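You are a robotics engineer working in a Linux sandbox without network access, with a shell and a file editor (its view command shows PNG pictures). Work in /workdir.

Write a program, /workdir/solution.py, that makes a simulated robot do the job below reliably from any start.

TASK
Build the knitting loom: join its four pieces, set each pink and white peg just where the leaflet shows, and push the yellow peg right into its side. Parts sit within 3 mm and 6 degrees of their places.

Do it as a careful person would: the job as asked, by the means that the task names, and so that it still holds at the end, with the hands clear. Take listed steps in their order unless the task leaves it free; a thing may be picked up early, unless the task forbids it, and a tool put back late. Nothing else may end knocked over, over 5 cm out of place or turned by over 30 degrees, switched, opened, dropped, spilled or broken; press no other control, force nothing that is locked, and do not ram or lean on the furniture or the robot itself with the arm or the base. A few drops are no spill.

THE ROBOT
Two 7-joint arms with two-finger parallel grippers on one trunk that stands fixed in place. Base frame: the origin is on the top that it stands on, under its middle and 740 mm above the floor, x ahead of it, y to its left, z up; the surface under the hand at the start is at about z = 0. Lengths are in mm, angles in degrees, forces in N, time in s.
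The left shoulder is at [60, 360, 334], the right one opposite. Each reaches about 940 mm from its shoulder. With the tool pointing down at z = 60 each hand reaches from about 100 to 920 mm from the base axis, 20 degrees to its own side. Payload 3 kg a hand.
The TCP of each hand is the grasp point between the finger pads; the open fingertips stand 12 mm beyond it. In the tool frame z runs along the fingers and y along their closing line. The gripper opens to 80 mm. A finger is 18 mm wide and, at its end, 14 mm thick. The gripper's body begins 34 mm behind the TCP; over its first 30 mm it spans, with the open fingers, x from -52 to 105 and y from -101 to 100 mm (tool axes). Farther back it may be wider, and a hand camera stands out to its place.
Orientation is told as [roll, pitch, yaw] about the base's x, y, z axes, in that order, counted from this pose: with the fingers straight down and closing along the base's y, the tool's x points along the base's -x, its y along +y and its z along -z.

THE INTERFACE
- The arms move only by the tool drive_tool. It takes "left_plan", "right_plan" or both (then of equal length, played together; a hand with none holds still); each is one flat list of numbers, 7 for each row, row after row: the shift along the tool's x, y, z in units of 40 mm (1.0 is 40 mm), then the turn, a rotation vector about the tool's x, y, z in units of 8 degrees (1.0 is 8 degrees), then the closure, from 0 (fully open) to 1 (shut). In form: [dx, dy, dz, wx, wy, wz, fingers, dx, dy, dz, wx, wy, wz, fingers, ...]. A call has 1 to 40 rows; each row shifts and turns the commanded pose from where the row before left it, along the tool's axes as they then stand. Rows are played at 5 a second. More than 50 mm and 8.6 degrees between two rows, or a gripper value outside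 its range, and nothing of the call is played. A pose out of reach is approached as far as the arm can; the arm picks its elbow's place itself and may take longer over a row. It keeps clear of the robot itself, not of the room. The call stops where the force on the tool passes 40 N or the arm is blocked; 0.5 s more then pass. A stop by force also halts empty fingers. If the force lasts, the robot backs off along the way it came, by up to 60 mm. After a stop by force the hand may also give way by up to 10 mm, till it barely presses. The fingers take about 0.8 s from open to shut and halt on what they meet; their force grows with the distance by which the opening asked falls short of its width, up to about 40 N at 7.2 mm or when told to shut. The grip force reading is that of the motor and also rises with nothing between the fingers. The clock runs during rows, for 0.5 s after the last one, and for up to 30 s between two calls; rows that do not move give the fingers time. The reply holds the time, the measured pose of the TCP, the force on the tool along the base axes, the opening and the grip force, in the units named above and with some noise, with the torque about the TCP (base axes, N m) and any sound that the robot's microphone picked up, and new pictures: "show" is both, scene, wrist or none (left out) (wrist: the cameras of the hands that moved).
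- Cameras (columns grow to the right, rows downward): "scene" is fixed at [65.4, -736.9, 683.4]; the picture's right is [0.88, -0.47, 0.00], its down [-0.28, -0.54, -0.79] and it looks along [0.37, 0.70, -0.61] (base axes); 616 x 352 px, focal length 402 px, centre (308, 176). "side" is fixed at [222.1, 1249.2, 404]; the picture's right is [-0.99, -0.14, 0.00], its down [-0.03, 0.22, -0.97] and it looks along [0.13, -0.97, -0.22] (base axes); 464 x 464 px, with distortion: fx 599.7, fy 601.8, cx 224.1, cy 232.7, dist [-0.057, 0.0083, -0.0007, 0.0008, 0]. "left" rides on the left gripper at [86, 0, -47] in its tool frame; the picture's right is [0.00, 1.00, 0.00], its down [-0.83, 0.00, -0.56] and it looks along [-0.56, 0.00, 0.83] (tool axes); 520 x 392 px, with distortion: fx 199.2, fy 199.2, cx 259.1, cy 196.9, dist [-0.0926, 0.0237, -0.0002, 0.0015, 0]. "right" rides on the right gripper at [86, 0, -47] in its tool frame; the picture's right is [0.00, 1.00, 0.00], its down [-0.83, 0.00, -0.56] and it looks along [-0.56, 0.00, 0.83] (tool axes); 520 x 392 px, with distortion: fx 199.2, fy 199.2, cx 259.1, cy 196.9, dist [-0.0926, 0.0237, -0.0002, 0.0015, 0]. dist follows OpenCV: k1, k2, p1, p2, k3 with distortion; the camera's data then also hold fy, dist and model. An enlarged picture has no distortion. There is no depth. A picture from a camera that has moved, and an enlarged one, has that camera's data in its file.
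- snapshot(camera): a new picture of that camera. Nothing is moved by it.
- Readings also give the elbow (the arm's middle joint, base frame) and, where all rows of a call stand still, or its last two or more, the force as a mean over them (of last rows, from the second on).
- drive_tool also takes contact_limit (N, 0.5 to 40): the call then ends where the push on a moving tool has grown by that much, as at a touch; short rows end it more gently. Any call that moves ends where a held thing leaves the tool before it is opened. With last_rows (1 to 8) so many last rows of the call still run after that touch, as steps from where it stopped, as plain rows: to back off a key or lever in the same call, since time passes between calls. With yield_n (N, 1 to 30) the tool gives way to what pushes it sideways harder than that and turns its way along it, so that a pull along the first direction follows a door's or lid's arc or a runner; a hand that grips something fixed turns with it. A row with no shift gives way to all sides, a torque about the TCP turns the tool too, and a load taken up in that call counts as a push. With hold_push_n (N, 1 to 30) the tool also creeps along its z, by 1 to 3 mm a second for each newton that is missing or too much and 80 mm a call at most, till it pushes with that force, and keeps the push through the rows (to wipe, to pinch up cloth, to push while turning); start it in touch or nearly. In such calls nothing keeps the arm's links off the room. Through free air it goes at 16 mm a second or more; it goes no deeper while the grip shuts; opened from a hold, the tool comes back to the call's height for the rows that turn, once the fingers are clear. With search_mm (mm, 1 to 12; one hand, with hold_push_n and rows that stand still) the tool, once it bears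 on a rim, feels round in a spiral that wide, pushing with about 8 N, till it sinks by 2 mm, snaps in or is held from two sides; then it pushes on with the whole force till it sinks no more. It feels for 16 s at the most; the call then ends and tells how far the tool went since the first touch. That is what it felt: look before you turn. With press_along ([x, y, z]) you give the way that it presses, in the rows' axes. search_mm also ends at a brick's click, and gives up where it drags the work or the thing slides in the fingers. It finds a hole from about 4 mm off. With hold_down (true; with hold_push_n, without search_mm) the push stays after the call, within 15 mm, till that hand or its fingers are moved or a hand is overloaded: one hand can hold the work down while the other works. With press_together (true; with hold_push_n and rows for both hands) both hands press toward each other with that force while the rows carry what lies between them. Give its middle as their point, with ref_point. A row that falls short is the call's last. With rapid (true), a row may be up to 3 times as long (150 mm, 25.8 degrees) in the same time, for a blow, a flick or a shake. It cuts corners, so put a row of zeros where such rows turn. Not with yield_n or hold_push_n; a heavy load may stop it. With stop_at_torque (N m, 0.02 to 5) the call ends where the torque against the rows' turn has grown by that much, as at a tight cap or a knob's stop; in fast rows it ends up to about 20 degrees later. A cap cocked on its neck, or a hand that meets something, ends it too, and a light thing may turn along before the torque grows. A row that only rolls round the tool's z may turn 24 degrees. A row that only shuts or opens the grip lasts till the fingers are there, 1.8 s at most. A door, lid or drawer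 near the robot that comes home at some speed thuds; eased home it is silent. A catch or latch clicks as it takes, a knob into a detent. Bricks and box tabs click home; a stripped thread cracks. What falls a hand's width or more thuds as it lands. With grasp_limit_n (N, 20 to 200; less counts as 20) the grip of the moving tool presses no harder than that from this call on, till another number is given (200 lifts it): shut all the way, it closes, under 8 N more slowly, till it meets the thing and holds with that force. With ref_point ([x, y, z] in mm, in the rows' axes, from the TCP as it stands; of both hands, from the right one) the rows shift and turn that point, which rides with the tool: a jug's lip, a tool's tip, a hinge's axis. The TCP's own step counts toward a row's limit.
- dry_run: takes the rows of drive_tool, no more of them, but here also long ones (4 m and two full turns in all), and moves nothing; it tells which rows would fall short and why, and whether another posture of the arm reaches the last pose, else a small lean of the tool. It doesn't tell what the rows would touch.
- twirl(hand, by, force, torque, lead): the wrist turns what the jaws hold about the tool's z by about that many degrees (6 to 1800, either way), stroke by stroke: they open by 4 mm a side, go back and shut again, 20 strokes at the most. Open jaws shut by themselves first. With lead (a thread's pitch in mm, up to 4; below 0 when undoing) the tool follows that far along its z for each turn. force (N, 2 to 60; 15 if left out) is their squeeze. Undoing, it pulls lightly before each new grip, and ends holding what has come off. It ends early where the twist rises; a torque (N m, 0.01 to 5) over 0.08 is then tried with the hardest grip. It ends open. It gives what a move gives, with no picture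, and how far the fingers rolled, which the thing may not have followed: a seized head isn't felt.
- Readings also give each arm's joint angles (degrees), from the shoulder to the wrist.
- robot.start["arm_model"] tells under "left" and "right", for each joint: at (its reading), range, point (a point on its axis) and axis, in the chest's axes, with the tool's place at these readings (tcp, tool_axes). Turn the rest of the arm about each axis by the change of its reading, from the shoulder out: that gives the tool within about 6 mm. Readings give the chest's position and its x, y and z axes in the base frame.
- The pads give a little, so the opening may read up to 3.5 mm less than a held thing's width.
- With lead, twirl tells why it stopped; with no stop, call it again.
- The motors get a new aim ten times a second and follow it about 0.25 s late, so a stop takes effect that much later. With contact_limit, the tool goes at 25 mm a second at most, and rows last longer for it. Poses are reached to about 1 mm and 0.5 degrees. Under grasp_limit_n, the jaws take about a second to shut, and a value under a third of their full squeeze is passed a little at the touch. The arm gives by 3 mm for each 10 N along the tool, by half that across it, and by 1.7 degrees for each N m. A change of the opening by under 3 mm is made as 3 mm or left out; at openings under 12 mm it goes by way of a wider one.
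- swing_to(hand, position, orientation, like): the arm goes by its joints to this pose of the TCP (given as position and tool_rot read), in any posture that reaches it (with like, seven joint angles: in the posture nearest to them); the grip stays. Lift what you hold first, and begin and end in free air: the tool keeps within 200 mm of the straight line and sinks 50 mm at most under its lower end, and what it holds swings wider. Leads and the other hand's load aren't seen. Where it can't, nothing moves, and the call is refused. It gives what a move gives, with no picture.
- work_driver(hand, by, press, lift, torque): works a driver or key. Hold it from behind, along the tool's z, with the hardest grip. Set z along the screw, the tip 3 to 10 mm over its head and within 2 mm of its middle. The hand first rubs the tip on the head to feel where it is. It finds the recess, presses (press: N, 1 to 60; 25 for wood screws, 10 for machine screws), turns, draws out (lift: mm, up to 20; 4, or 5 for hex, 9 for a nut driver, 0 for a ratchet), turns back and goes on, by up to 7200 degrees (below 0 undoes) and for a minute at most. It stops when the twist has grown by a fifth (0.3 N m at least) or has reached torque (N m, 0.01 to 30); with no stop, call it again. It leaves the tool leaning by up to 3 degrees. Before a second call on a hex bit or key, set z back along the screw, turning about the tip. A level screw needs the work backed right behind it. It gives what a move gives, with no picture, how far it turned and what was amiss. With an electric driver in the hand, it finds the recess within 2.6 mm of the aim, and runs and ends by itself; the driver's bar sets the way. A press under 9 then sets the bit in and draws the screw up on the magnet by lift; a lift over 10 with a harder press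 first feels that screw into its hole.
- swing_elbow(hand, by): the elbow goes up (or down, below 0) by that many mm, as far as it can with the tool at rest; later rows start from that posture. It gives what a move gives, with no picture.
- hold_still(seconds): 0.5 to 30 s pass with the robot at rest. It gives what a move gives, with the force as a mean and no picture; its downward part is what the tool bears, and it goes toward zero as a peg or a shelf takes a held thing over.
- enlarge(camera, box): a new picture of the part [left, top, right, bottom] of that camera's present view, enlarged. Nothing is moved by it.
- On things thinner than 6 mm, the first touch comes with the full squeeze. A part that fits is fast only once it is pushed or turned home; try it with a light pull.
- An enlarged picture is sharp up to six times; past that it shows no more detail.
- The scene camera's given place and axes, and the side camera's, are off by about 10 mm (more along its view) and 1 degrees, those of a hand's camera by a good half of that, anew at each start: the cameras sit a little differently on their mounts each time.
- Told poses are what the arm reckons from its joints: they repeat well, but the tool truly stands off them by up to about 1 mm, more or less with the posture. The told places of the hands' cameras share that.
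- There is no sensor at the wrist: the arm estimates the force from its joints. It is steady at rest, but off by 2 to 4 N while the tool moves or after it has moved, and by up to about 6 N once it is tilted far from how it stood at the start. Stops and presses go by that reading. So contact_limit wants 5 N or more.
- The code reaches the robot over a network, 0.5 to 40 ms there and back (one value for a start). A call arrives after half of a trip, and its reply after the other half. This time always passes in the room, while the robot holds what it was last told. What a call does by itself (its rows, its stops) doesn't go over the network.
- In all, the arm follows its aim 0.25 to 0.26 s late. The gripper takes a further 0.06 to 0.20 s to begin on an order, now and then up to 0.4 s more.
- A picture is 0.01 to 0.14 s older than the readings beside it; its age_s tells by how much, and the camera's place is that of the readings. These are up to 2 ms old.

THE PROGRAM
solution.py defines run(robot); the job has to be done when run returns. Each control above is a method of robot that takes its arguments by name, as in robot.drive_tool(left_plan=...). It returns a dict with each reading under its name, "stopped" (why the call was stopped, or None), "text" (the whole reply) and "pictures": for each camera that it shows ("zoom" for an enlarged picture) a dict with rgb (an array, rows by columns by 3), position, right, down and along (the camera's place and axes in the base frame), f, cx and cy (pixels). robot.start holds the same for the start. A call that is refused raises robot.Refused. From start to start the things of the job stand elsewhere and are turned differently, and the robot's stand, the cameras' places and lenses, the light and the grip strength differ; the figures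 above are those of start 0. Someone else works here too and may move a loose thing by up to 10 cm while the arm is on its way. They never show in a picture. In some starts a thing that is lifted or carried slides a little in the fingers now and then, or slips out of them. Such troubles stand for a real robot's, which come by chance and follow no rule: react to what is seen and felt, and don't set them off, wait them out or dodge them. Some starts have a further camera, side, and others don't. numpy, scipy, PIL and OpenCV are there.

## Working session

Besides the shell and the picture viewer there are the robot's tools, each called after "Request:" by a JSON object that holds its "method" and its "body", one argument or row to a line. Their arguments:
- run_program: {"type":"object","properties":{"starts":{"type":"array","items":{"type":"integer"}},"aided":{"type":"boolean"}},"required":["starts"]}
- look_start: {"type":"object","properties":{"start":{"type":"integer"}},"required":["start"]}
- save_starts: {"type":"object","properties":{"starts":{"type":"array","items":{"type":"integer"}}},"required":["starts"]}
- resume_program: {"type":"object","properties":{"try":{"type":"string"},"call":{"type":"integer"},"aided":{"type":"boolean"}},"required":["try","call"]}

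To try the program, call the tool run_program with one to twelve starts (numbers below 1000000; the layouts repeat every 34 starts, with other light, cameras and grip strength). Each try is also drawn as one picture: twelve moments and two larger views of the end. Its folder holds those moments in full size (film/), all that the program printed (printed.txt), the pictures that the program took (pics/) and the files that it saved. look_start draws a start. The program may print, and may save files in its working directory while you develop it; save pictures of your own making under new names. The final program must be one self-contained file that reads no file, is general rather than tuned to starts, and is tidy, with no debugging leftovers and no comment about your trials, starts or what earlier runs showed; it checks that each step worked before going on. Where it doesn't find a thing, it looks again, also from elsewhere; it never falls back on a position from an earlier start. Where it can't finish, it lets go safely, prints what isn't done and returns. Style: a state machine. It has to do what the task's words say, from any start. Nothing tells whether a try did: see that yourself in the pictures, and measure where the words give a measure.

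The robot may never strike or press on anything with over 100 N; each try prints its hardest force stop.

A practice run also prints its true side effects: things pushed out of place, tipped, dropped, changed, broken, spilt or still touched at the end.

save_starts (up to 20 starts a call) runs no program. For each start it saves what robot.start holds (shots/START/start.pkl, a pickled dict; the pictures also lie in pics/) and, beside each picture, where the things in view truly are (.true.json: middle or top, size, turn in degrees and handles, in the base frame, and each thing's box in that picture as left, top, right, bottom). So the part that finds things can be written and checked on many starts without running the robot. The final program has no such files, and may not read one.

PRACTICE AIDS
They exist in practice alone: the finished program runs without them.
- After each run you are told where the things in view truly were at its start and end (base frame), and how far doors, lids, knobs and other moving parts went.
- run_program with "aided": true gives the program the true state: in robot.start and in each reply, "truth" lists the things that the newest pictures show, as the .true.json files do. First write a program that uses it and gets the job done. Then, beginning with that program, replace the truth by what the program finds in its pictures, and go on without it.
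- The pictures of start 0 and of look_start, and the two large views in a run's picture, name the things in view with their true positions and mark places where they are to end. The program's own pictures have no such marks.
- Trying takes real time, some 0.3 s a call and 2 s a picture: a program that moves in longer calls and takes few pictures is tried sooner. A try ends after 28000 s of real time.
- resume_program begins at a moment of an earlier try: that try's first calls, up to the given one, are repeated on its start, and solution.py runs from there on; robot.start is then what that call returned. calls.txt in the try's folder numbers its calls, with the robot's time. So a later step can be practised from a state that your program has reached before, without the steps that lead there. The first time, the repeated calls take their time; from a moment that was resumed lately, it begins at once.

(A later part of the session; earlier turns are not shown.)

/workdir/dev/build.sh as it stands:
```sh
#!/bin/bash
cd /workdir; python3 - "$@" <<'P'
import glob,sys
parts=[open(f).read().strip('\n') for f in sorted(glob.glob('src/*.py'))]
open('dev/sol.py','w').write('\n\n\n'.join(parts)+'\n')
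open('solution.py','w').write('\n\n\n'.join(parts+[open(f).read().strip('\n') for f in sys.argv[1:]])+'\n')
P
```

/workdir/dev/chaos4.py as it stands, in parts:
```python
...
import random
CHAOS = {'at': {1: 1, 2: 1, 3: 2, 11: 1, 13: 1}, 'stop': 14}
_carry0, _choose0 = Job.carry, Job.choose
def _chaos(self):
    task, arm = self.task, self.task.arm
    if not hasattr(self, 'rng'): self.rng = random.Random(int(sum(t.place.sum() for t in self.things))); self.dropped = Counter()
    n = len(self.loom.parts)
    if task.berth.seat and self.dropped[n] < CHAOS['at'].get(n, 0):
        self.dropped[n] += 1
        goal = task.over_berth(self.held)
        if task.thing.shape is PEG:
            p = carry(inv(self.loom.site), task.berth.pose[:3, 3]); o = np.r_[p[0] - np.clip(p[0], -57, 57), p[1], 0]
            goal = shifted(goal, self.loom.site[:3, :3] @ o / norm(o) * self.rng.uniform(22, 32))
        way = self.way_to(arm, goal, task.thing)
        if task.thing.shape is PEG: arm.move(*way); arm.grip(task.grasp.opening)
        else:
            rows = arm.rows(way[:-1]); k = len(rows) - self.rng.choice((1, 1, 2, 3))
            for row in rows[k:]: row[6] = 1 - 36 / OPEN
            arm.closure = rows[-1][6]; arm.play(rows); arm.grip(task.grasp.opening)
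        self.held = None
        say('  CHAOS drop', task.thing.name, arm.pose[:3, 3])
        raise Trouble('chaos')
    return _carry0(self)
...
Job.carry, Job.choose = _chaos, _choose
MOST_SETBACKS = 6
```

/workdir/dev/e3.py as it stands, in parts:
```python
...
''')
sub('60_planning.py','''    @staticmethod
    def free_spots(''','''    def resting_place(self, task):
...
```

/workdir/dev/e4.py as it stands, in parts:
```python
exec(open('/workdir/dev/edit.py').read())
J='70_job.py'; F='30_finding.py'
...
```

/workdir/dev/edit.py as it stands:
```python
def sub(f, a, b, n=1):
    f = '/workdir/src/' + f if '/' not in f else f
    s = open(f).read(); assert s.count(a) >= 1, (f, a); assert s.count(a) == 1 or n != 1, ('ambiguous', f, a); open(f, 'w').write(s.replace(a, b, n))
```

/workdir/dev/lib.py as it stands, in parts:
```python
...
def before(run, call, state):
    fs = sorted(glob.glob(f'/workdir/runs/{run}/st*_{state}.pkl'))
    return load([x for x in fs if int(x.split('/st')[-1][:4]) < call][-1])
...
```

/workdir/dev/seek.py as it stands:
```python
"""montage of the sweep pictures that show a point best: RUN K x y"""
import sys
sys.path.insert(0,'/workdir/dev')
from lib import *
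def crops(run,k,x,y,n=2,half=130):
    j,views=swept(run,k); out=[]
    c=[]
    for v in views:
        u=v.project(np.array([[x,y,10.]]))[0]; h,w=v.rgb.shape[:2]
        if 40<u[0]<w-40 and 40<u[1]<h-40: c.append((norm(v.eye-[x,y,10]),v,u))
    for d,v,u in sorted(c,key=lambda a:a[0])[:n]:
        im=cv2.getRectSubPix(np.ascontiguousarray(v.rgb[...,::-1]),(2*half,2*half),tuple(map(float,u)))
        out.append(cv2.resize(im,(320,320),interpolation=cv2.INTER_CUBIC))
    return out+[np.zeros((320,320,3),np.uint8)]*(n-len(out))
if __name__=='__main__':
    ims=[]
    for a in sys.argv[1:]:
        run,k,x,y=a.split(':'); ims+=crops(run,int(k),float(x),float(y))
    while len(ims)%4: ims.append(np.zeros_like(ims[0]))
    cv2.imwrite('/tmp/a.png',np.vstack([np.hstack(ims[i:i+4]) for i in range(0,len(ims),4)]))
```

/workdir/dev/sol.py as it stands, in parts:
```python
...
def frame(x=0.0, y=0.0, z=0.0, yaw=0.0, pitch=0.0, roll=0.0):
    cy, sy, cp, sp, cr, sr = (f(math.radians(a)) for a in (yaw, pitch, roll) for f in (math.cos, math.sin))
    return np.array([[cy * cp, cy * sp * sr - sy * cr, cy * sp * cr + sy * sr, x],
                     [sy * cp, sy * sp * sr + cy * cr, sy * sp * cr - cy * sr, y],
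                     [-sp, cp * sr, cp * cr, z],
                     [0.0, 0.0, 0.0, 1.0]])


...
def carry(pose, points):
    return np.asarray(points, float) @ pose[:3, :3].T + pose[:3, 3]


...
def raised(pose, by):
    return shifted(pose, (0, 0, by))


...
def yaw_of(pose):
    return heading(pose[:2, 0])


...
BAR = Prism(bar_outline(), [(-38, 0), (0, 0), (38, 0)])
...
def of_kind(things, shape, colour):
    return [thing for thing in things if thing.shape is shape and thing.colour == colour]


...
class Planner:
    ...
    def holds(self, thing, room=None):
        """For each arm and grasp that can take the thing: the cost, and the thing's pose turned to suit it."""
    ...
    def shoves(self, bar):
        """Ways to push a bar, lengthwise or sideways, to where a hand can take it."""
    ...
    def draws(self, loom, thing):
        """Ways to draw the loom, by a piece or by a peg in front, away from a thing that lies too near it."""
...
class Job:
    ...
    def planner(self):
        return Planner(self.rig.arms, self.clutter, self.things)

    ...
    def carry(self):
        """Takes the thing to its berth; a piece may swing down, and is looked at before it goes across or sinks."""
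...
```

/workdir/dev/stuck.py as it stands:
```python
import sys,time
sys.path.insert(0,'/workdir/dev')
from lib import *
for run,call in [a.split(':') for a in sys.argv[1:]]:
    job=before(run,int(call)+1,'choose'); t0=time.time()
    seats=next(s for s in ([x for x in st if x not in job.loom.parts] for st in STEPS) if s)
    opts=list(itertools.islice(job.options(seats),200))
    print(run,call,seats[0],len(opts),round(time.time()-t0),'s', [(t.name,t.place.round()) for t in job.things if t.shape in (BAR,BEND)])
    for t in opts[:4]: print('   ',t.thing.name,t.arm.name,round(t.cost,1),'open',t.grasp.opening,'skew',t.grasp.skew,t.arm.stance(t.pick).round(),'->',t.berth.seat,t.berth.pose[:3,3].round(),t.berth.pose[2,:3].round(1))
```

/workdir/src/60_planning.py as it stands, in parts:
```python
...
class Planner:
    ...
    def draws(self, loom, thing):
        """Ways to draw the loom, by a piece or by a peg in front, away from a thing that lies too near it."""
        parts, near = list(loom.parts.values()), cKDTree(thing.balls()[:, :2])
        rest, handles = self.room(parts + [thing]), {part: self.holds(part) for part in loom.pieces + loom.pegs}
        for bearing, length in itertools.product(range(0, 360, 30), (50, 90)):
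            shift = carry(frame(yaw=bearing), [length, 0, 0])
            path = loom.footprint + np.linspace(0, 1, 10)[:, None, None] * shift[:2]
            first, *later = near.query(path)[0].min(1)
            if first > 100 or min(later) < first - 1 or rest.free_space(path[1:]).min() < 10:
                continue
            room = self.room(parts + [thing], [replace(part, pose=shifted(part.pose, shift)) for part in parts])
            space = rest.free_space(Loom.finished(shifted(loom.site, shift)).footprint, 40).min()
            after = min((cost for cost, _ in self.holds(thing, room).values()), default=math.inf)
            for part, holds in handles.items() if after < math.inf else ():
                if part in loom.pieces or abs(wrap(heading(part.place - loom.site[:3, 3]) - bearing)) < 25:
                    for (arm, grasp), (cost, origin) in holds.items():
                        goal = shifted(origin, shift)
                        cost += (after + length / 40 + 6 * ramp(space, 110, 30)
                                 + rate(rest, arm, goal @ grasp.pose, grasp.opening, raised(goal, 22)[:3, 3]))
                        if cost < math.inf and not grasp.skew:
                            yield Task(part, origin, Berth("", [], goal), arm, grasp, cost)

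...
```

Request:
{"method": "run_program", "body": {
  "starts": [200,203,205,208,212,215,217,220]
}}

```text
start 200: the program ran to its end; ended at 1241 s after 967 calls; force stops 0; side effects: none; picture: runs/069_start200/film.png
truly, at the start (base frame, mm): knitting loom bar middle [340.0, -221.0, 11.0], turned -66.0 degrees; knitting loom bar middle [403.0, -69.0, 11.0], turned -52.0 degrees; knitting loom bend middle [221.0, -146.0, 11.0], turned -149.0 degrees; knitting loom bend middle [283.0, -412.0, 11.0], turned 2.0 degrees; loom peg middle [143.0, 133.0, 26.0], turned 112.0 degrees; loom peg middle [191.0, 67.0, 36.0], turned -101.0 degrees; loom peg middle [242.0, 102.0, 36.0], turned -101.0 degrees; loom peg middle [234.0, 59.0, 36.0], turned -101.0 degrees; loom peg middle [285.0, 94.0, 36.0], turned -101.0 degrees; loom peg middle [420.0, 65.0, 26.0], turned -150.0 degrees; loom peg middle [329.0, 86.0, 36.0], turned -101.0 degrees; loom peg middle [356.0, -441.0, 6.0], turned -172.0 degrees; loom peg middle [192.0, -632.0, 26.0], turned -35.0 degrees; loom peg middle [422.0, -493.0, 36.0], turned -94.0 degrees; loom peg middle [419.0, -537.0, 36.0], turned -94.0 degrees; loom peg middle [466.0, -496.0, 36.0], turned -94.0 degrees
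truly, at the end (base frame, mm): knitting loom bar middle [337.0, -113.0, 11.0], turned 138.0 degrees; knitting loom bar middle [269.0, -186.0, 11.0], turned -42.0 degrees; knitting loom bend middle [237.0, -89.0, 11.0], turned 137.0 degrees; knitting loom bend middle [369.0, -210.0, 11.0], turned -43.0 degrees; loom peg middle [328.0, -235.0, 34.0], turned 122.0 degrees; loom peg middle [269.0, -186.0, 34.0], turned -114.0 degrees; loom peg middle [240.0, -66.0, 34.0], turned -100.0 degrees; loom peg middle [309.0, -87.0, 34.0], turned -138.0 degrees; loom peg middle [392.0, -205.0, 34.0], turned -129.0 degrees; loom peg middle [365.0, -138.0, 34.0], turned -179.0 degrees; loom peg middle [215.0, -132.0, 34.0], turned -145.0 degrees; loom peg middle [356.0, -441.0, 6.0], turned -172.0 degrees; loom peg middle [192.0, -632.0, 26.0], turned -35.0 degrees; loom peg middle [391.0, -167.0, 34.0], turned 20.0 degrees; loom peg middle [337.0, -113.0, 34.0], turned -38.0 degrees; loom peg middle [214.0, -94.0, 34.0], turned 30.0 degrees
CARRY: chaos
CARRY: chaos
CARRY: chaos
CARRY: chaos
CARRY: chaos
CARRY: chaos
Not done: white peg 2, white peg 4, white peg 5, white peg 6, yellow peg
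tasks 27 setbacks 0 calls 967 clock 1240.5 real 1738

start 203: the program ran to its end; ended at 796 s after 660 calls; force stops 0; side effects: none; picture: runs/069_start203/film.png
truly, at the start (base frame, mm): knitting loom bar middle [291.0, -103.0, 11.0], turned 81.0 degrees; knitting loom bar middle [152.0, 66.0, 11.0], turned 75.0 degrees; knitting loom bend middle [290.0, 431.0, 11.0], turned -94.0 degrees; knitting loom bend middle [106.0, -148.0, 11.0], turned 61.0 degrees; loom peg middle [262.0, 274.0, 6.0], turned 78.0 degrees; loom peg middle [203.0, 233.0, 26.0], turned 172.0 degrees; loom peg middle [347.0, 243.0, 36.0], turned -106.0 degrees; loom peg middle [335.0, 201.0, 36.0], turned -106.0 degrees; loom peg middle [389.0, 231.0, 36.0], turned -106.0 degrees; loom peg middle [377.0, 189.0, 36.0], turned -106.0 degrees; loom peg middle [491.0, 326.0, 26.0], turned 147.0 degrees; loom peg middle [279.0, -281.0, 36.0], turned -89.0 degrees; loom peg middle [225.0, -385.0, 26.0], turned 12.0 degrees; loom peg middle [323.0, -280.0, 36.0], turned -89.0 degrees; loom peg middle [202.0, -429.0, 26.0], turned -99.0 degrees; loom peg middle [367.0, -279.0, 36.0], turned -89.0 degrees
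truly, at the end (base frame, mm): knitting loom bar middle [485.0, -398.0, 11.0], turned -93.0 degrees; knitting loom bar middle [535.0, -399.0, 11.0], turned 81.0 degrees; knitting loom bend middle [539.0, -311.0, 11.0], turned 87.0 degrees; knitting loom bend middle [530.0, -491.0, 11.0], turned -93.0 degrees; loom peg middle [262.0, 274.0, 6.0], turned 78.0 degrees; loom peg middle [203.0, 233.0, 26.0], turned 172.0 degrees; loom peg middle [347.0, 243.0, 36.0], turned -106.0 degrees; loom peg middle [335.0, 201.0, 36.0], turned -106.0 degrees; loom peg middle [389.0, 231.0, 36.0], turned -106.0 degrees; loom peg middle [377.0, 189.0, 36.0], turned -106.0 degrees; loom peg middle [491.0, 326.0, 26.0], turned 147.0 degrees; loom peg middle [279.0, -281.0, 36.0], turned -89.0 degrees; loom peg middle [225.0, -385.0, 26.0], turned 12.0 degrees; loom peg middle [323.0, -280.0, 36.0], turned -89.0 degrees; loom peg middle [202.0, -429.0, 26.0], turned -99.0 degrees; loom peg middle [367.0, -279.0, 36.0], turned -89.0 degrees
CARRY: chaos
CARRY: chaos
CARRY: chaos
call 464 CHOOSE: found no way to set the teal bar
call 513 CHOOSE: found no way to set the teal bar
call 562 CHOOSE: found no way to set the teal bar
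call 611 CHOOSE: found no way to set the teal bar
call 660 CHOOSE: found no way to set the teal bar
Not done: teal bar, pink peg 1, white peg 1, pink peg 2, white peg 2, pink peg 3, white peg 3, pink peg 4, white peg 4, pink peg 5, white peg 5, pink peg 6, white peg 6, pink peg 7, white peg 7, yellow peg
tasks 10 setbacks 5 calls 660 clock 796.1 real 1223

start 205: the program ran to its end; ended at 1310 s after 997 calls; force stops 2, the hardest at 40 N; side effects: none; picture: runs/069_start205/film.png
truly, at the start (base frame, mm): knitting loom bar middle [140.0, 122.0, 11.0], turned -95.0 degrees; knitting loom bar middle [453.0, 148.0, 11.0], turned -108.0 degrees; knitting loom bend middle [324.0, 80.0, 11.0], turned -64.0 degrees; knitting loom bend middle [353.0, -67.0, 11.0], turned -131.0 degrees; loom peg middle [340.0, 401.0, 26.0], turned 57.0 degrees; loom peg middle [202.0, 296.0, 36.0], turned -86.0 degrees; loom peg middle [243.0, 343.0, 36.0], turned -86.0 degrees; loom peg middle [246.0, 299.0, 36.0], turned -86.0 degrees; loom peg middle [287.0, 346.0, 36.0], turned -86.0 degrees; loom peg middle [290.0, 302.0, 36.0], turned -86.0 degrees; loom peg middle [470.0, 286.0, 26.0], turned 53.0 degrees; loom peg middle [258.0, -253.0, 36.0], turned -88.0 degrees; loom peg middle [166.0, -240.0, 26.0], turned 91.0 degrees; loom peg middle [302.0, -251.0, 36.0], turned -88.0 degrees; loom peg middle [303.0, -295.0, 36.0], turned -88.0 degrees; loom peg middle [334.0, -204.0, 6.0], turned -180.0 degrees
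truly, at the end (base frame, mm): knitting loom bar middle [382.0, 545.0, 11.0], turned -84.0 degrees; knitting loom bar middle [481.0, 557.0, 11.0], turned -84.0 degrees; knitting loom bend middle [422.0, 640.0, 11.0], turned 96.0 degrees; knitting loom bend middle [441.0, 462.0, 11.0], turned -83.0 degrees; loom peg middle [485.0, 480.0, 34.0], turned 17.0 degrees; loom peg middle [481.0, 557.0, 34.0], turned -155.0 degrees; loom peg middle [424.0, 446.0, 34.0], turned -69.0 degrees; loom peg middle [469.0, 632.0, 34.0], turned -77.0 degrees; loom peg middle [401.0, 652.0, 34.0], turned -149.0 degrees; loom peg middle [378.0, 583.0, 34.0], turned -40.0 degrees; loom peg middle [386.0, 507.0, 34.0], turned 89.0 degrees; loom peg middle [439.0, 656.0, 34.0], turned 14.0 degrees; loom peg middle [166.0, -240.0, 26.0], turned 91.0 degrees; loom peg middle [477.0, 595.0, 34.0], turned -24.0 degrees; loom peg middle [359.0, 542.0, 26.0], turned 7.0 degrees; loom peg middle [334.0, -204.0, 6.0], turned -180.0 degrees
CARRY: chaos
CARRY: chaos
call 262 FETCH: the left hand did not arrive: stopped in row 4 (left hand): the force on the tool changed by as much as was asked; the commanded pose now lies on the row's line, as far along as the tool got
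CARRY: chaos
CARRY: chaos
CARRY: chaos
CARRY: chaos
Not done: white peg 1, white peg 2, white peg 3, white peg 4, yellow peg
tasks 28 setbacks 1 calls 997 clock 1310.3 real 1704

start 208: the program ran to its end; ended at 1246 s after 1009 calls; force stops 0; side effects: none; picture: runs/069_start208/film.png
truly, at the start (base frame, mm): knitting loom bar middle [187.0, -614.0, 11.0], turned 130.0 degrees; knitting loom bar middle [365.0, -541.0, 11.0], turned -15.0 degrees; knitting loom bend middle [345.0, -335.0, 11.0], turned -142.0 degrees; knitting loom bend middle [354.0, -676.0, 11.0], turned 7.0 degrees; loom peg middle [114.0, -220.0, 26.0], turned 128.0 degrees; loom peg middle [288.0, -180.0, 36.0], turned -103.0 degrees; loom peg middle [341.0, -147.0, 36.0], turned -103.0 degrees; loom peg middle [330.0, -190.0, 36.0], turned -103.0 degrees; loom peg middle [383.0, -157.0, 36.0], turned -103.0 degrees; loom peg middle [373.0, -200.0, 36.0], turned -103.0 degrees; loom peg middle [426.0, -168.0, 36.0], turned -103.0 degrees; loom peg middle [283.0, -843.0, 36.0], turned -78.0 degrees; loom peg middle [159.0, -793.0, 26.0], turned -92.0 degrees; loom peg middle [326.0, -834.0, 36.0], turned -78.0 degrees; loom peg middle [336.0, -877.0, 36.0], turned -78.0 degrees; loom peg middle [369.0, -825.0, 36.0], turned -78.0 degrees
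truly, at the end (base frame, mm): knitting loom bar middle [310.0, 66.0, 11.0], turned -74.0 degrees; knitting loom bar middle [406.0, 94.0, 11.0], turned 106.0 degrees; knitting loom bend middle [383.0, -6.0, 11.0], turned -74.0 degrees; knitting loom bend middle [333.0, 167.0, 11.0], turned 107.0 degrees; loom peg middle [311.0, 174.0, 34.0], turned 99.0 degrees; loom peg middle [321.0, 30.0, 34.0], turned -132.0 degrees; loom peg middle [406.0, 94.0, 34.0], turned -90.0 degrees; loom peg middle [368.0, -25.0, 34.0], turned -90.0 degrees; loom peg middle [381.0, 167.0, 34.0], turned -101.0 degrees; loom peg middle [424.0, 19.0, 34.0], turned -120.0 degrees; loom peg middle [300.0, 103.0, 34.0], turned -96.0 degrees; loom peg middle [310.0, 66.0, 34.0], turned 34.0 degrees; loom peg middle [443.0, 69.0, 26.0], turned 31.0 degrees; loom peg middle [347.0, 185.0, 34.0], turned 43.0 degrees; loom peg middle [335.0, -877.0, 36.0], turned -78.0 degrees; loom peg middle [369.0, -825.0, 36.0], turned -78.0 degrees
CARRY: chaos
CARRY: chaos
CARRY: chaos
CARRY: chaos
call 486 CHOOSE: found no way to set the teal bar
CARRY: chaos
CARRY: chaos
Not done: white peg 2, white peg 3, white peg 4, white peg 7, yellow peg
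tasks 23 setbacks 1 calls 1009 clock 1246.2 real 1746

start 212: the program ran to its end; ended at 1103 s after 863 calls; force stops 0; side effects: none; picture: runs/069_start212/film.png
truly, at the start (base frame, mm): knitting loom bar middle [203.0, -288.0, 11.0], turned 81.0 degrees; knitting loom bar middle [360.0, -407.0, 11.0], turned -121.0 degrees; knitting loom bend middle [499.0, -89.0, 11.0], turned -28.0 degrees; knitting loom bend middle [123.0, -582.0, 11.0], turned 162.0 degrees; loom peg middle [172.0, -22.0, 26.0], turned 85.0 degrees; loom peg middle [159.0, -91.0, 36.0], turned -112.0 degrees; loom peg middle [217.0, -66.0, 36.0], turned -112.0 degrees; loom peg middle [200.0, -107.0, 36.0], turned -112.0 degrees; loom peg middle [257.0, -82.0, 36.0], turned -112.0 degrees; loom peg middle [330.0, -231.0, 26.0], turned 174.0 degrees; loom peg middle [298.0, -99.0, 36.0], turned -112.0 degrees; loom peg middle [258.0, -729.0, 36.0], turned -95.0 degrees; loom peg middle [161.0, -686.0, 26.0], turned 131.0 degrees; loom peg middle [342.0, -635.0, 26.0], turned -119.0 degrees; loom peg middle [298.0, -777.0, 36.0], turned -95.0 degrees; loom peg middle [346.0, -737.0, 36.0], turned -95.0 degrees
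truly, at the end (base frame, mm): knitting loom bar middle [363.0, 66.0, 11.0], turned -14.0 degrees; knitting loom bar middle [387.0, 163.0, 11.0], turned -14.0 degrees; knitting loom bend middle [463.0, 93.0, 11.0], turned -14.0 degrees; knitting loom bend middle [288.0, 136.0, 11.0], turned 166.0 degrees; loom peg middle [270.0, 120.0, 34.0], turned 150.0 degrees; loom peg middle [472.0, 72.0, 34.0], turned -108.0 degrees; loom peg middle [400.0, 57.0, 34.0], turned -112.0 degrees; loom peg middle [312.0, 178.0, 34.0], turned -106.0 degrees; loom peg middle [461.0, 141.0, 34.0], turned -147.0 degrees; loom peg middle [387.0, 163.0, 34.0], turned -102.0 degrees; loom peg middle [424.0, 154.0, 34.0], turned 55.0 degrees; loom peg middle [502.0, 117.0, 26.0], turned -84.0 degrees; loom peg middle [362.0, 39.0, 26.0], turned 61.0 degrees; loom peg middle [345.0, -736.0, 36.0], turned -96.0 degrees; loom peg middle [350.0, 172.0, 34.0], turned 89.0 degrees; loom peg middle [403.0, -718.0, 26.0], turned 2.0 degrees
CARRY: chaos
CARRY: chaos
CARRY: chaos
CARRY: chaos
CARRY: chaos
CARRY: chaos
Not done: white peg 1, white peg 2, white peg 3, white peg 6, yellow peg
tasks 22 setbacks 0 calls 863 clock 1102.9 real 1529

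start 215: the program ran to its end; ended at 1132 s after 871 calls; force stops 0; side effects: none; picture: runs/069_start215/film.png
truly, at the start (base frame, mm): knitting loom bar middle [345.0, -493.0, 11.0], turned 168.0 degrees; knitting loom bar middle [424.0, -210.0, 11.0], turned 49.0 degrees; knitting loom bend middle [197.0, -258.0, 11.0], turned 151.0 degrees; knitting loom bend middle [353.0, -358.0, 11.0], turned 176.0 degrees; loom peg middle [267.0, -86.0, 26.0], turned -19.0 degrees; loom peg middle [326.0, -40.0, 36.0], turned -117.0 degrees; loom peg middle [385.0, -21.0, 36.0], turned -117.0 degrees; loom peg middle [366.0, -60.0, 36.0], turned -117.0 degrees; loom peg middle [425.0, -41.0, 36.0], turned -117.0 degrees; loom peg middle [383.0, -126.0, 6.0], turned 155.0 degrees; loom peg middle [464.0, -60.0, 36.0], turned -117.0 degrees; loom peg middle [126.0, -509.0, 26.0], turned -82.0 degrees; loom peg middle [132.0, -668.0, 26.0], turned 107.0 degrees; loom peg middle [313.0, -608.0, 36.0], turned -90.0 degrees; loom peg middle [361.0, -732.0, 26.0], turned -175.0 degrees; loom peg middle [357.0, -608.0, 36.0], turned -90.0 degrees
truly, at the end (base frame, mm): knitting loom bar middle [373.0, 170.0, 11.0], turned -64.0 degrees; knitting loom bar middle [430.0, 197.0, 11.0], turned 115.0 degrees; knitting loom bend middle [379.0, 273.0, 11.0], turned 116.0 degrees; knitting loom bend middle [458.0, 111.0, 11.0], turned -64.0 degrees; loom peg middle [267.0, -86.0, 26.0], turned -19.0 degrees; loom peg middle [326.0, -40.0, 36.0], turned -117.0 degrees; loom peg middle [385.0, -21.0, 36.0], turned -117.0 degrees; loom peg middle [366.0, -60.0, 36.0], turned -117.0 degrees; loom peg middle [425.0, -41.0, 36.0], turned -117.0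 degrees; loom peg middle [383.0, -126.0, 6.0], turned 155.0 degrees; loom peg middle [464.0, -60.0, 36.0], turned -117.0 degrees; loom peg middle [126.0, -509.0, 26.0], turned -82.0 degrees; loom peg middle [132.0, -668.0, 26.0], turned 107.0 degrees; loom peg middle [313.0, -608.0, 36.0], turned -90.0 degrees; loom peg middle [361.0, -732.0, 26.0], turned -175.0 degrees; loom peg middle [357.0, -608.0, 36.0], turned -90.0 degrees
call 60 FETCH: the purple bar is not where it was
CARRY: chaos
call 213 FETCH: the left hand did not arrive: stopped in row 5 (left hand): the force on the tool changed by as much as was asked; the commanded pose now lies on the row's line, as far along as the tool got
call 273 FETCH: the right hand did not arrive: stopped in row 5 (right hand): the force on the tool changed by as much as was asked; the commanded pose now lies on the row's line, as far along as the tool got
CARRY: chaos
call 493 CARRY: the right hand did not arrive: stopped in row 4 (right hand): the held thing left the tool; the commanded pose is now the measured one
CARRY: chaos
CARRY: chaos
call 724 CHOOSE: found no way to set the teal bar
call 773 CHOOSE: found no way to set the teal bar
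call 822 CHOOSE: found no way to set the teal bar
call 871 CHOOSE: found no way to set the teal bar
Not done: teal bar, pink peg 1, white peg 1, pink peg 2, white peg 2, pink peg 3, white peg 3, pink peg 4, white peg 4, pink peg 5, white peg 5, pink peg 6, white peg 6, pink peg 7, white peg 7, yellow peg
tasks 15 setbacks 8 calls 871 clock 1131.9 real 1582

start 217: the program ran to its end; ended at 1338 s after 1112 calls; force stops 0; side effects: none; picture: runs/069_start217/film.png
truly, at the start (base frame, mm): knitting loom bar middle [244.0, 139.0, 11.0], turned -111.0 degrees; knitting loom bar middle [165.0, -36.0, 11.0], turned 46.0 degrees; knitting loom bend middle [421.0, 51.0, 11.0], turned -14.0 degrees; knitting loom bend middle [368.0, 239.0, 11.0], turned 173.0 degrees; loom peg middle [263.0, 342.0, 26.0], turned 26.0 degrees; loom peg middle [288.0, 390.0, 36.0], turned -85.0 degrees; loom peg middle [327.0, 438.0, 36.0], turned -85.0 degrees; loom peg middle [331.0, 394.0, 36.0], turned -85.0 degrees; loom peg middle [371.0, 442.0, 36.0], turned -85.0 degrees; loom peg middle [375.0, 398.0, 36.0], turned -85.0 degrees; loom peg middle [415.0, 446.0, 36.0], turned -85.0 degrees; loom peg middle [144.0, -147.0, 26.0], turned 134.0 degrees; loom peg middle [77.0, -184.0, 26.0], turned -149.0 degrees; loom peg middle [226.0, -152.0, 26.0], turned -159.0 degrees; loom peg middle [304.0, -314.0, 26.0], turned -101.0 degrees; loom peg middle [357.0, -208.0, 36.0], turned -90.0 degrees
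truly, at the end (base frame, mm): knitting loom bar middle [327.0, 149.0, 11.0], turned -89.0 degrees; knitting loom bar middle [427.0, 150.0, 11.0], turned 91.0 degrees; knitting loom bend middle [375.0, 239.0, 11.0], turned 91.0 degrees; knitting loom bend middle [378.0, 60.0, 11.0], turned -89.0 degrees; loom peg middle [422.0, 226.0, 34.0], turned -49.0 degrees; loom peg middle [356.0, 253.0, 34.0], turned -165.0 degrees; loom peg middle [425.0, 73.0, 34.0], turned -166.0 degrees; loom peg middle [326.0, 187.0, 34.0], turned -147.0 degrees; loom peg middle [328.0, 111.0, 34.0], turned -113.0 degrees; loom peg middle [360.0, 46.0, 34.0], turned -162.0 degrees; loom peg middle [427.0, 150.0, 34.0], turned -133.0 degrees; loom peg middle [327.0, 149.0, 34.0], turned -179.0 degrees; loom peg middle [77.0, -184.0, 26.0], turned -149.0 degrees; loom peg middle [403.0, 273.0, 26.0], turned -101.0 degrees; loom peg middle [426.0, 188.0, 34.0], turned -59.0 degrees; loom peg middle [357.0, -208.0, 36.0], turned -90.0 degrees
CARRY: chaos
CARRY: chaos
CARRY: chaos
CARRY: chaos
CARRY: chaos
CARRY: chaos
Not done: white peg 3, white peg 4, white peg 6, white peg 7, yellow peg
tasks 29 setbacks 0 calls 1112 clock 1338.2 real 1802

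start 220: the program ran to its end; ended at 825 s after 685 calls; force stops 0; side effects: none; picture: runs/069_start220/film.png
truly, at the start (base frame, mm): knitting loom bar middle [304.0, -456.0, 11.0], turned 144.0 degrees; knitting loom bar middle [394.0, -272.0, 11.0], turned -170.0 degrees; knitting loom bend middle [203.0, -250.0, 11.0], turned -90.0 degrees; knitting loom bend middle [151.0, -483.0, 11.0], turned 86.0 degrees; loom peg middle [127.0, 27.0, 26.0], turned 14.0 degrees; loom peg middle [190.0, -82.0, 36.0], turned -113.0 degrees; loom peg middle [462.0, -72.0, 26.0], turned 67.0 degrees; loom peg middle [230.0, -100.0, 36.0], turned -113.0 degrees; loom peg middle [288.0, -77.0, 36.0], turned -113.0 degrees; loom peg middle [271.0, -117.0, 36.0], turned -113.0 degrees; loom peg middle [387.0, -96.0, 26.0], turned 140.0 degrees; loom peg middle [216.0, -574.0, 26.0], turned 112.0 degrees; loom peg middle [125.0, -670.0, 26.0], turned 58.0 degrees; loom peg middle [326.0, -602.0, 36.0], turned -80.0 degrees; loom peg middle [194.0, -661.0, 26.0], turned 77.0 degrees; loom peg middle [369.0, -594.0, 36.0], turned -80.0 degrees
truly, at the end (base frame, mm): knitting loom bar middle [470.0, 48.0, 11.0], turned -11.0 degrees; knitting loom bar middle [478.0, 82.0, 11.0], turned -12.0 degrees; knitting loom bend middle [391.0, 114.0, 11.0], turned 169.0 degrees; knitting loom bend middle [567.0, 79.0, 11.0], turned -11.0 degrees; loom peg middle [127.0, 27.0, 26.0], turned 14.0 degrees; loom peg middle [190.0, -82.0, 36.0], turned -113.0 degrees; loom peg middle [462.0, -72.0, 26.0], turned 67.0 degrees; loom peg middle [230.0, -100.0, 36.0], turned -113.0 degrees; loom peg middle [288.0, -77.0, 36.0], turned -113.0 degrees; loom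 peg middle [271.0, -117.0, 36.0], turned -113.0 degrees; loom peg middle [387.0, -96.0, 26.0], turned 140.0 degrees; loom peg middle [216.0, -574.0, 26.0], turned 112.0 degrees; loom peg middle [125.0, -670.0, 26.0], turned 58.0 degrees; loom peg middle [326.0, -602.0, 36.0], turned -80.0 degrees; loom peg middle [194.0, -661.0, 26.0], turned 77.0 degrees; loom peg middle [369.0, -594.0, 36.0], turned -80.0 degrees
CARRY: chaos
CARRY: chaos
CARRY: chaos
call 489 CHOOSE: found no way to set the teal bar
call 538 CHOOSE: found no way to set the teal bar
call 587 CHOOSE: found no way to set the teal bar
call 636 CHOOSE: found no way to set the teal bar
call 685 CHOOSE: found no way to set the teal bar
Not done: teal bar, pink peg 1, white peg 1, pink peg 2, white peg 2, pink peg 3, white peg 3, pink peg 4, white peg 4, pink peg 5, white peg 5, pink peg 6, white peg 6, pink peg 7, white peg 7, yellow peg
tasks 9 setbacks 5 calls 685 clock 824.7 real 1356
```

```bash
cd /workdir && bash dev/build.sh; python3 dev/seek.py 069_start203:-1:530:-400 069_start215:-1:420:190 069_start220:-1:478:95 069_start208:5:358:80; cat > /tmp/t3.py <<'E'
import sys
sys.path.insert(0,'/workdir/dev')
from lib import *
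for run,call in (('069_start203',464),('069_start215',724),('069_start220',489),('069_start208',486)):
    job=before(run,call+1,'choose')
    t=of_kind(job.things,BAR,'teal')[0]
    p=inv(job.loom.site)@t.pose
    print(run,list(job.loom.parts),'bar in loom frame',carry(p,BAR.middle).round(),'x',p[:3,0].round(2),'z',p[:3,2].round(2),'holds',len(job.planner.holds(t)),'shoves',len(list(job.planner.shoves(t))),'draws',len(list(job.planner.draws(job.loom,t))))
E
python3 /tmp/t3.py; grep -c SLIDE runs/069_start*/log.txt; grep -h "open 64" runs/069*/log.txt | head -3
```

```text
069_start203 ['purple bar', 'right bend', 'left bend'] bar in loom frame [-2.  0. 11.] x [-1.   0.1  0. ] z [0. 0. 1.] holds 0 shoves 0 draws 0
069_start215 ['purple bar', 'right bend', 'left bend'] bar in loom frame [ 0. 12. 12.] x [-1.    0.02  0.  ] z [-0. -0. -1.] holds 0 shoves 0 draws 0
069_start220 ['purple bar', 'right bend', 'left bend'] bar in loom frame [  1. -15.  11.] x [-1.    0.01 -0.  ] z [ 0.  0. -1.] holds 0 shoves 0 draws 0
069_start208 ['purple bar', 'right bend', 'left bend'] bar in loom frame [546. 180. 115.] x [-0.55 -0.56  0.62] z [-0.42 -0.45 -0.79] holds 0 shoves 0 draws 0
runs/069_start200/log.txt:0
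runs/069_start203/log.txt:1
runs/069_start205/log.txt:0
runs/069_start208/log.txt:1
runs/069_start212/log.txt:0
runs/069_start215/log.txt:0
runs/069_start217/log.txt:0
runs/069_start220/log.txt:2
```

View /tmp/a.png

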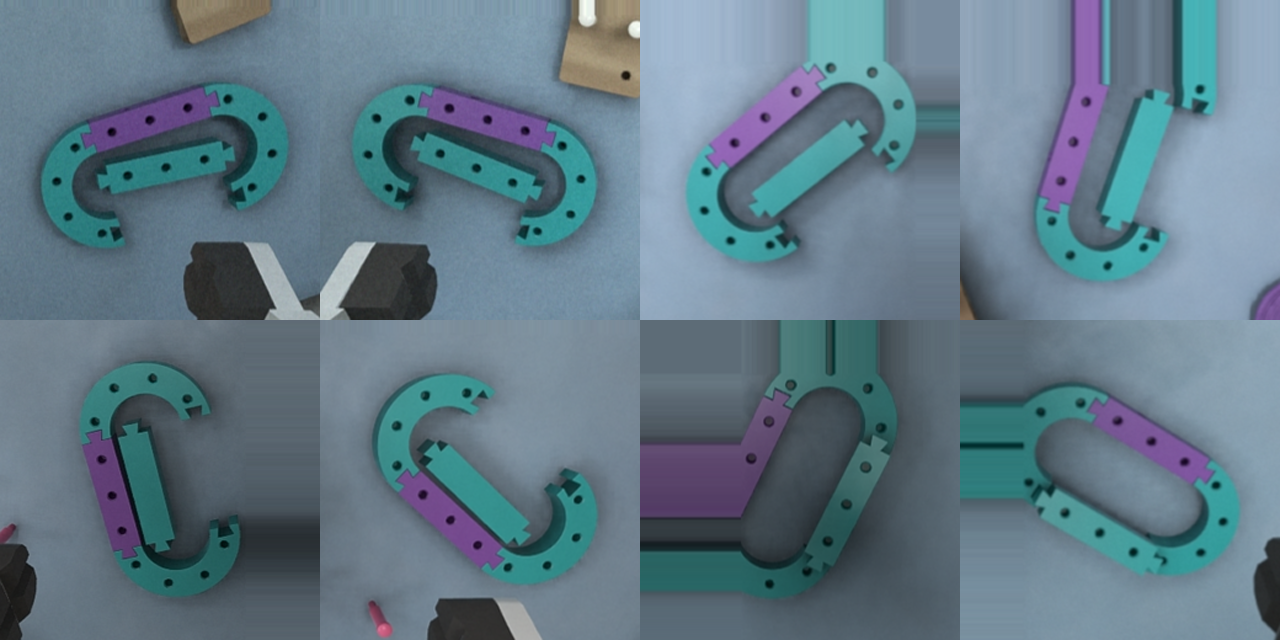

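```bash
cd /workdir && for s in 203 208 220; do grep -v "fit\|meas" runs/069_start$s/log.txt | grep -B5 -A6 "^SLIDE" | cut -c1-190; echo; done; python3 - <<'E'
exec(open('dev/edit.py').read())
sub('60_planning.py', '''        for bearing, length in itertools.product(range(0, 360, 30), (50, 90)):
            shift = carry(frame(yaw=bearing), [length, 0, 0])''', '''        for bearing, length in itertools.product(yaw_of(loom.site) + np.arange(0, 360, 30), (8, 16, 24, 32, 55, 90)):
            shift = carry(frame(yaw=bearing), [length, 0, 0])''')
sub('60_planning.py', '''min(later) < first - 1 or''', '''min(later) < min(first - 1, 3) or''')
E
bash dev/build.sh; time python3 dev/stuck.py 069_start203:464 069_start215:724 069_start220:489 066_start4:182 068_start210:1389
```

```text
CHECK call 215 clock 307.2 real 493
  tumbled []
CHOOSE call 216 clock 307.2 real 494
  task purple bar [ 488. -450.    0.] -> spot [ 488. -400.    0.] right cost 4.57 pick [ -6. 431.  14.  95.  -0.   0.] put [  1. 429.  14.  88.  -0.   0.]
FETCH call 217 clock 307.2 real 496
SLIDE call 225 clock 318.3 real 502
SURVEY call 228 clock 323.7 real 508
  found {'wood_f': 3, 'purple_f': 1, 'teal_f': 3, 'pink': 7, 'white': 7, 'yellow': 1} lying 1 seated 2 MB 442
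  tumbled []
CHOOSE call 279 clock 359.5 real 607
  task teal bend [ 487. -489.    0.] -> right bend [ 537. -457.    0.] right cost 0.66 pick [-21. 484.  14.  51.  -0.   0.] put [-17. 474.  14. -13.  -0.   0.]
FETCH call 280 clock 359.5 real 615

  found {'wood_f': 3, 'teal_f': 3, 'purple_f': 1, 'pink': 7, 'white': 7, 'yellow': 1} lying 0 seated 2 MB 444
  tumbled []
CHOOSE call 260 clock 313.1 real 558
  task teal bend [391. 133.   0.] -> spot [341. 133.   0.] right cost 2.4 pick [ 59. 628.  14. -45.  -0.   0.] put [ 64. 604.  14. -49.  -0.   0.]
FETCH call 261 clock 313.1 real 574
SLIDE call 269 clock 354.1 real 582
SURVEY call 272 clock 359.5 real 587
  found {'wood_f': 3, 'teal_f': 3, 'purple_f': 1, 'pink': 7, 'white': 7, 'yellow': 1} lying 0 seated 2 MB 445
  tumbled []
CHOOSE call 323 clock 391.5 real 666
  task teal bend [370.  17.   0.] -> right bend [373.  24.   0.] right cost 0.53 pick [ 45. 503.  14.  20.  -0.   0.] put [ 47. 458.  14. -46.  -0.   0.]
FETCH call 324 clock 391.5 real 672

CHECK call 202 clock 276.9 real 505
  tumbled []
CHOOSE call 203 clock 276.9 real 506
  task purple bar [381.  99.   0.] -> spot [425.  74.   0.] right cost 3.66 pick [ 53. 568.  14. 114.  -0.   0.] put [ 48. 576.  14. 119.  -0.   0.]
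FETCH call 204 clock 276.9 real 509
SLIDE call 211 clock 289.3 real 515
SURVEY call 214 clock 294.9 real 523
  found {'wood_f': 3, 'teal_f': 3, 'purple_f': 1, 'pink': 7, 'white': 7, 'yellow': 1} lying 0 seated 2 MB 443
  tumbled []
CHOOSE call 265 clock 329.6 real 606
  task teal bend [342.  99.   0.] -> left bend [380. 136.   0.] right cost 0.35 pick [ 64. 545.  14. -10.  -0.   0.] put [ 61. 563.  14.  31.  -0.   0.]
FETCH call 266 clock 329.6 real 615
--
  found {'wood_f': 3, 'purple_f': 1, 'teal_f': 3, 'pink': 7, 'white': 7, 'yellow': 1} lying 0 seated 2 MB 444
  tumbled []
CHOOSE call 329 clock 408.3 real 696
  task teal bend [491. 111.   0.] -> spot [534.  86.   0.] right cost 3.92 pick [ 44. 666.  14.  35.  -0.   0.] put [ 40. 681.  14.  39.  -0.   0.]
FETCH call 330 clock 408.3 real 706
SLIDE call 337 clock 447.3 real 713
SURVEY call 340 clock 452.7 real 719
  found {'wood_f': 3, 'teal_f': 3, 'purple_f': 1, 'pink': 7, 'white': 7, 'yellow': 1} lying 0 seated 2 MB 445
  tumbled []
CHOOSE call 391 clock 487.3 real 824
  task teal bend [388.  81.   0.] -> left bend [423. 108.   0.] right cost 0.63 pick [ 59. 545.  14.   3.  -0.   0.] put [ 55. 552.  14.  54.  -0.   0.]
FETCH call 392 clock 487.3 real 833

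069_start203 464 teal bar 36 9 s [('purple bar', array([ 485., -398.,   11.])), ('teal bar', array([ 535., -399.,   11.])), ('teal bend', array([ 540., -311.,   11.])), ('teal bend', array([ 529., -491.,   11.]))]
    teal bend right 9.2 open 46 skew 0.0 [-16. 514.  16.  43.  15.   0.] ->  [ 518. -449.    0.] [-0.  0.  1.]
    teal bend right 9.5 open 46 skew 0.0 [-17. 503.  16.  29.  15.   0.] ->  [ 518. -449.    0.] [-0.  0.  1.]
    teal bend right 9.9 open 46 skew 0.0 [-17. 491.  16.  14.  15.   0.] ->  [ 518. -449.    0.] [-0.  0.  1.]
    teal bend right 10.1 open 46 skew 0.0 [-16. 514.  16.  43.  15.   0.] ->  [ 521. -437.    0.] [-0.  0.  1.]
069_start215 724 teal bar 36 18 s [('teal bend', array([378., 274.,  11.])), ('teal bend', array([458., 111.,  11.])), ('purple bar', array([373., 171.,  11.])), ('teal bar', array([429., 198.,  12.]))]
    purple bar left 5.3 open 46 skew 0.0 [-31. 366.  14. -33.  -0.   0.] ->  [367. 175.   0.] [-0.  0.  1.]
    teal bend right 5.4 open 46 skew 0.0 [ 65. 670.  14.  22.  -0.   0.] ->  [386. 249.   0.] [-0.  0.  1.]
    purple bar right 5.5 open 46 skew 0.0 [ 59. 616.  14.  57.  -0.   0.] ->  [367. 175.   0.] [-0.  0.  1.]
    teal bend right 5.5 open 46 skew 0.0 [ 64. 659.  14.  37.  -0.   0.] ->  [386. 249.   0.] [-0.  0.  1.]
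069_start220 489 teal bar 36 22 s [('purple bar', array([470.,  48.,  11.])), ('teal bend', array([392., 114.,  11.])), ('teal bend', array([568.,  80.,  11.])), ('teal bar', array([478.,  83.,  11.]))]
    teal bend right 7.5 open 46 skew 0.0 [ 56. 621.  14. -36.  -0.   0.] ->  [417.  77.   0.] [-0.  0.  1.]
    teal bend left 7.6 open 46 skew 0.0 [-31. 403.  14.  50.  -0.   0.] ->  [417.  77.   0.] [-0.  0.  1.]
    teal bend left 7.6 open 46 skew 0.0 [ -31.  403.   14. -130.   -0.    0.] ->  [417.  77.   0.] [-0.  0.  1.]
    teal bend left 7.7 open 46 skew 0.0 [-25. 548.  14.  -1.  -0.   0.] ->  [530.  55.   0.] [-0.  0.  1.]
066_start4 182 left bend 36 8 s [('teal bar', array([ 364., -541.,   11.])), ('teal bend', array([442., -12.,  11.])), ('teal bend', array([376., 128.,  11.])), ('purple bar', array([370.,  62.,  11.]))]
    purple bar left 3.9 open 46 skew 0.0 [-47. 469.  14. -28.  -0.   0.] ->  [339.  54.   0.] [-0.  0.  1.]
    purple bar left 4.4 open 46 skew 0.0 [-47. 469.  14. -28.  -0.   0.] ->  [353.  45.   0.] [-0.  0.  1.]
    purple bar right 4.0 open 46 skew 0.0 [ 50. 497.  14.  56.  -0.   0.] ->  [339.  54.   0.] [-0.  0.  1.]
    purple bar left 4.8 open 46 skew 0.0 [-47. 469.  14. -28.  -0.   0.] ->  [348.  39.   0.] [-0.  0.  1.]
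068_start210 1389 white peg 6 36 59 s [('teal bend', array([274.,  42.,  11.])), ('purple bar', array([249., -57.,  11.])), ('teal bend', array([ 320., -131.,   11.])), ('teal bar', array([345., -31.,  11.]))]
    pink peg left 9.1 open 24 skew 0.0 [-65. 420.  42. -25.  -0.   0.] ->  [223. -17.   8.] [0. 0. 1.]
    pink peg left 9.2 open 24 skew 0.0 [-65. 420.  42. -25.  -0.   0.] ->  [215. -15.   8.] [0. 0. 1.]
    pink peg right 9.2 open 24 skew 0.0 [ 62. 384.  42.  13.  -0.   0.] ->  [223. -17.   8.] [0. 0. 1.]
    pink peg left 9.2 open 24 skew 0.0 [-65. 420.  42. -25.  -0.   0.] ->  [199.  18.   8.] [0. 0. 1.]
real	1m55.751s
user	1m54.390s
sys	0m0.103s
```

```bash
cd /workdir && python3 - <<'E'
s=open('dev/chaos4.py').read()
s=s.replace("{'at': {1: 1, 2: 1, 3: 2, 11: 1, 13: 1}, 'stop': 14}","{'at': {1: 1, 2: 1, 3: 2, 10: 2}, 'stop': 11}")
s=s.replace("self.rng.uniform(22, 32))\n","self.rng.uniform(24, 34))\n            goal = raised(goal, 8) @ frame(pitch=self.rng.choice((-1, 1)) * 25 * (goal[2, 2] < -0.9))\n")
s=s.replace("MOST_SETBACKS = 6","MOST_SETBACKS = 5")
open('dev/chaos4.py','w').write(s)
E
bash dev/build.sh dev/tail.py dev/chaos4.py; awk 'length>120' src/*.py
```

```text
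(no output)
```

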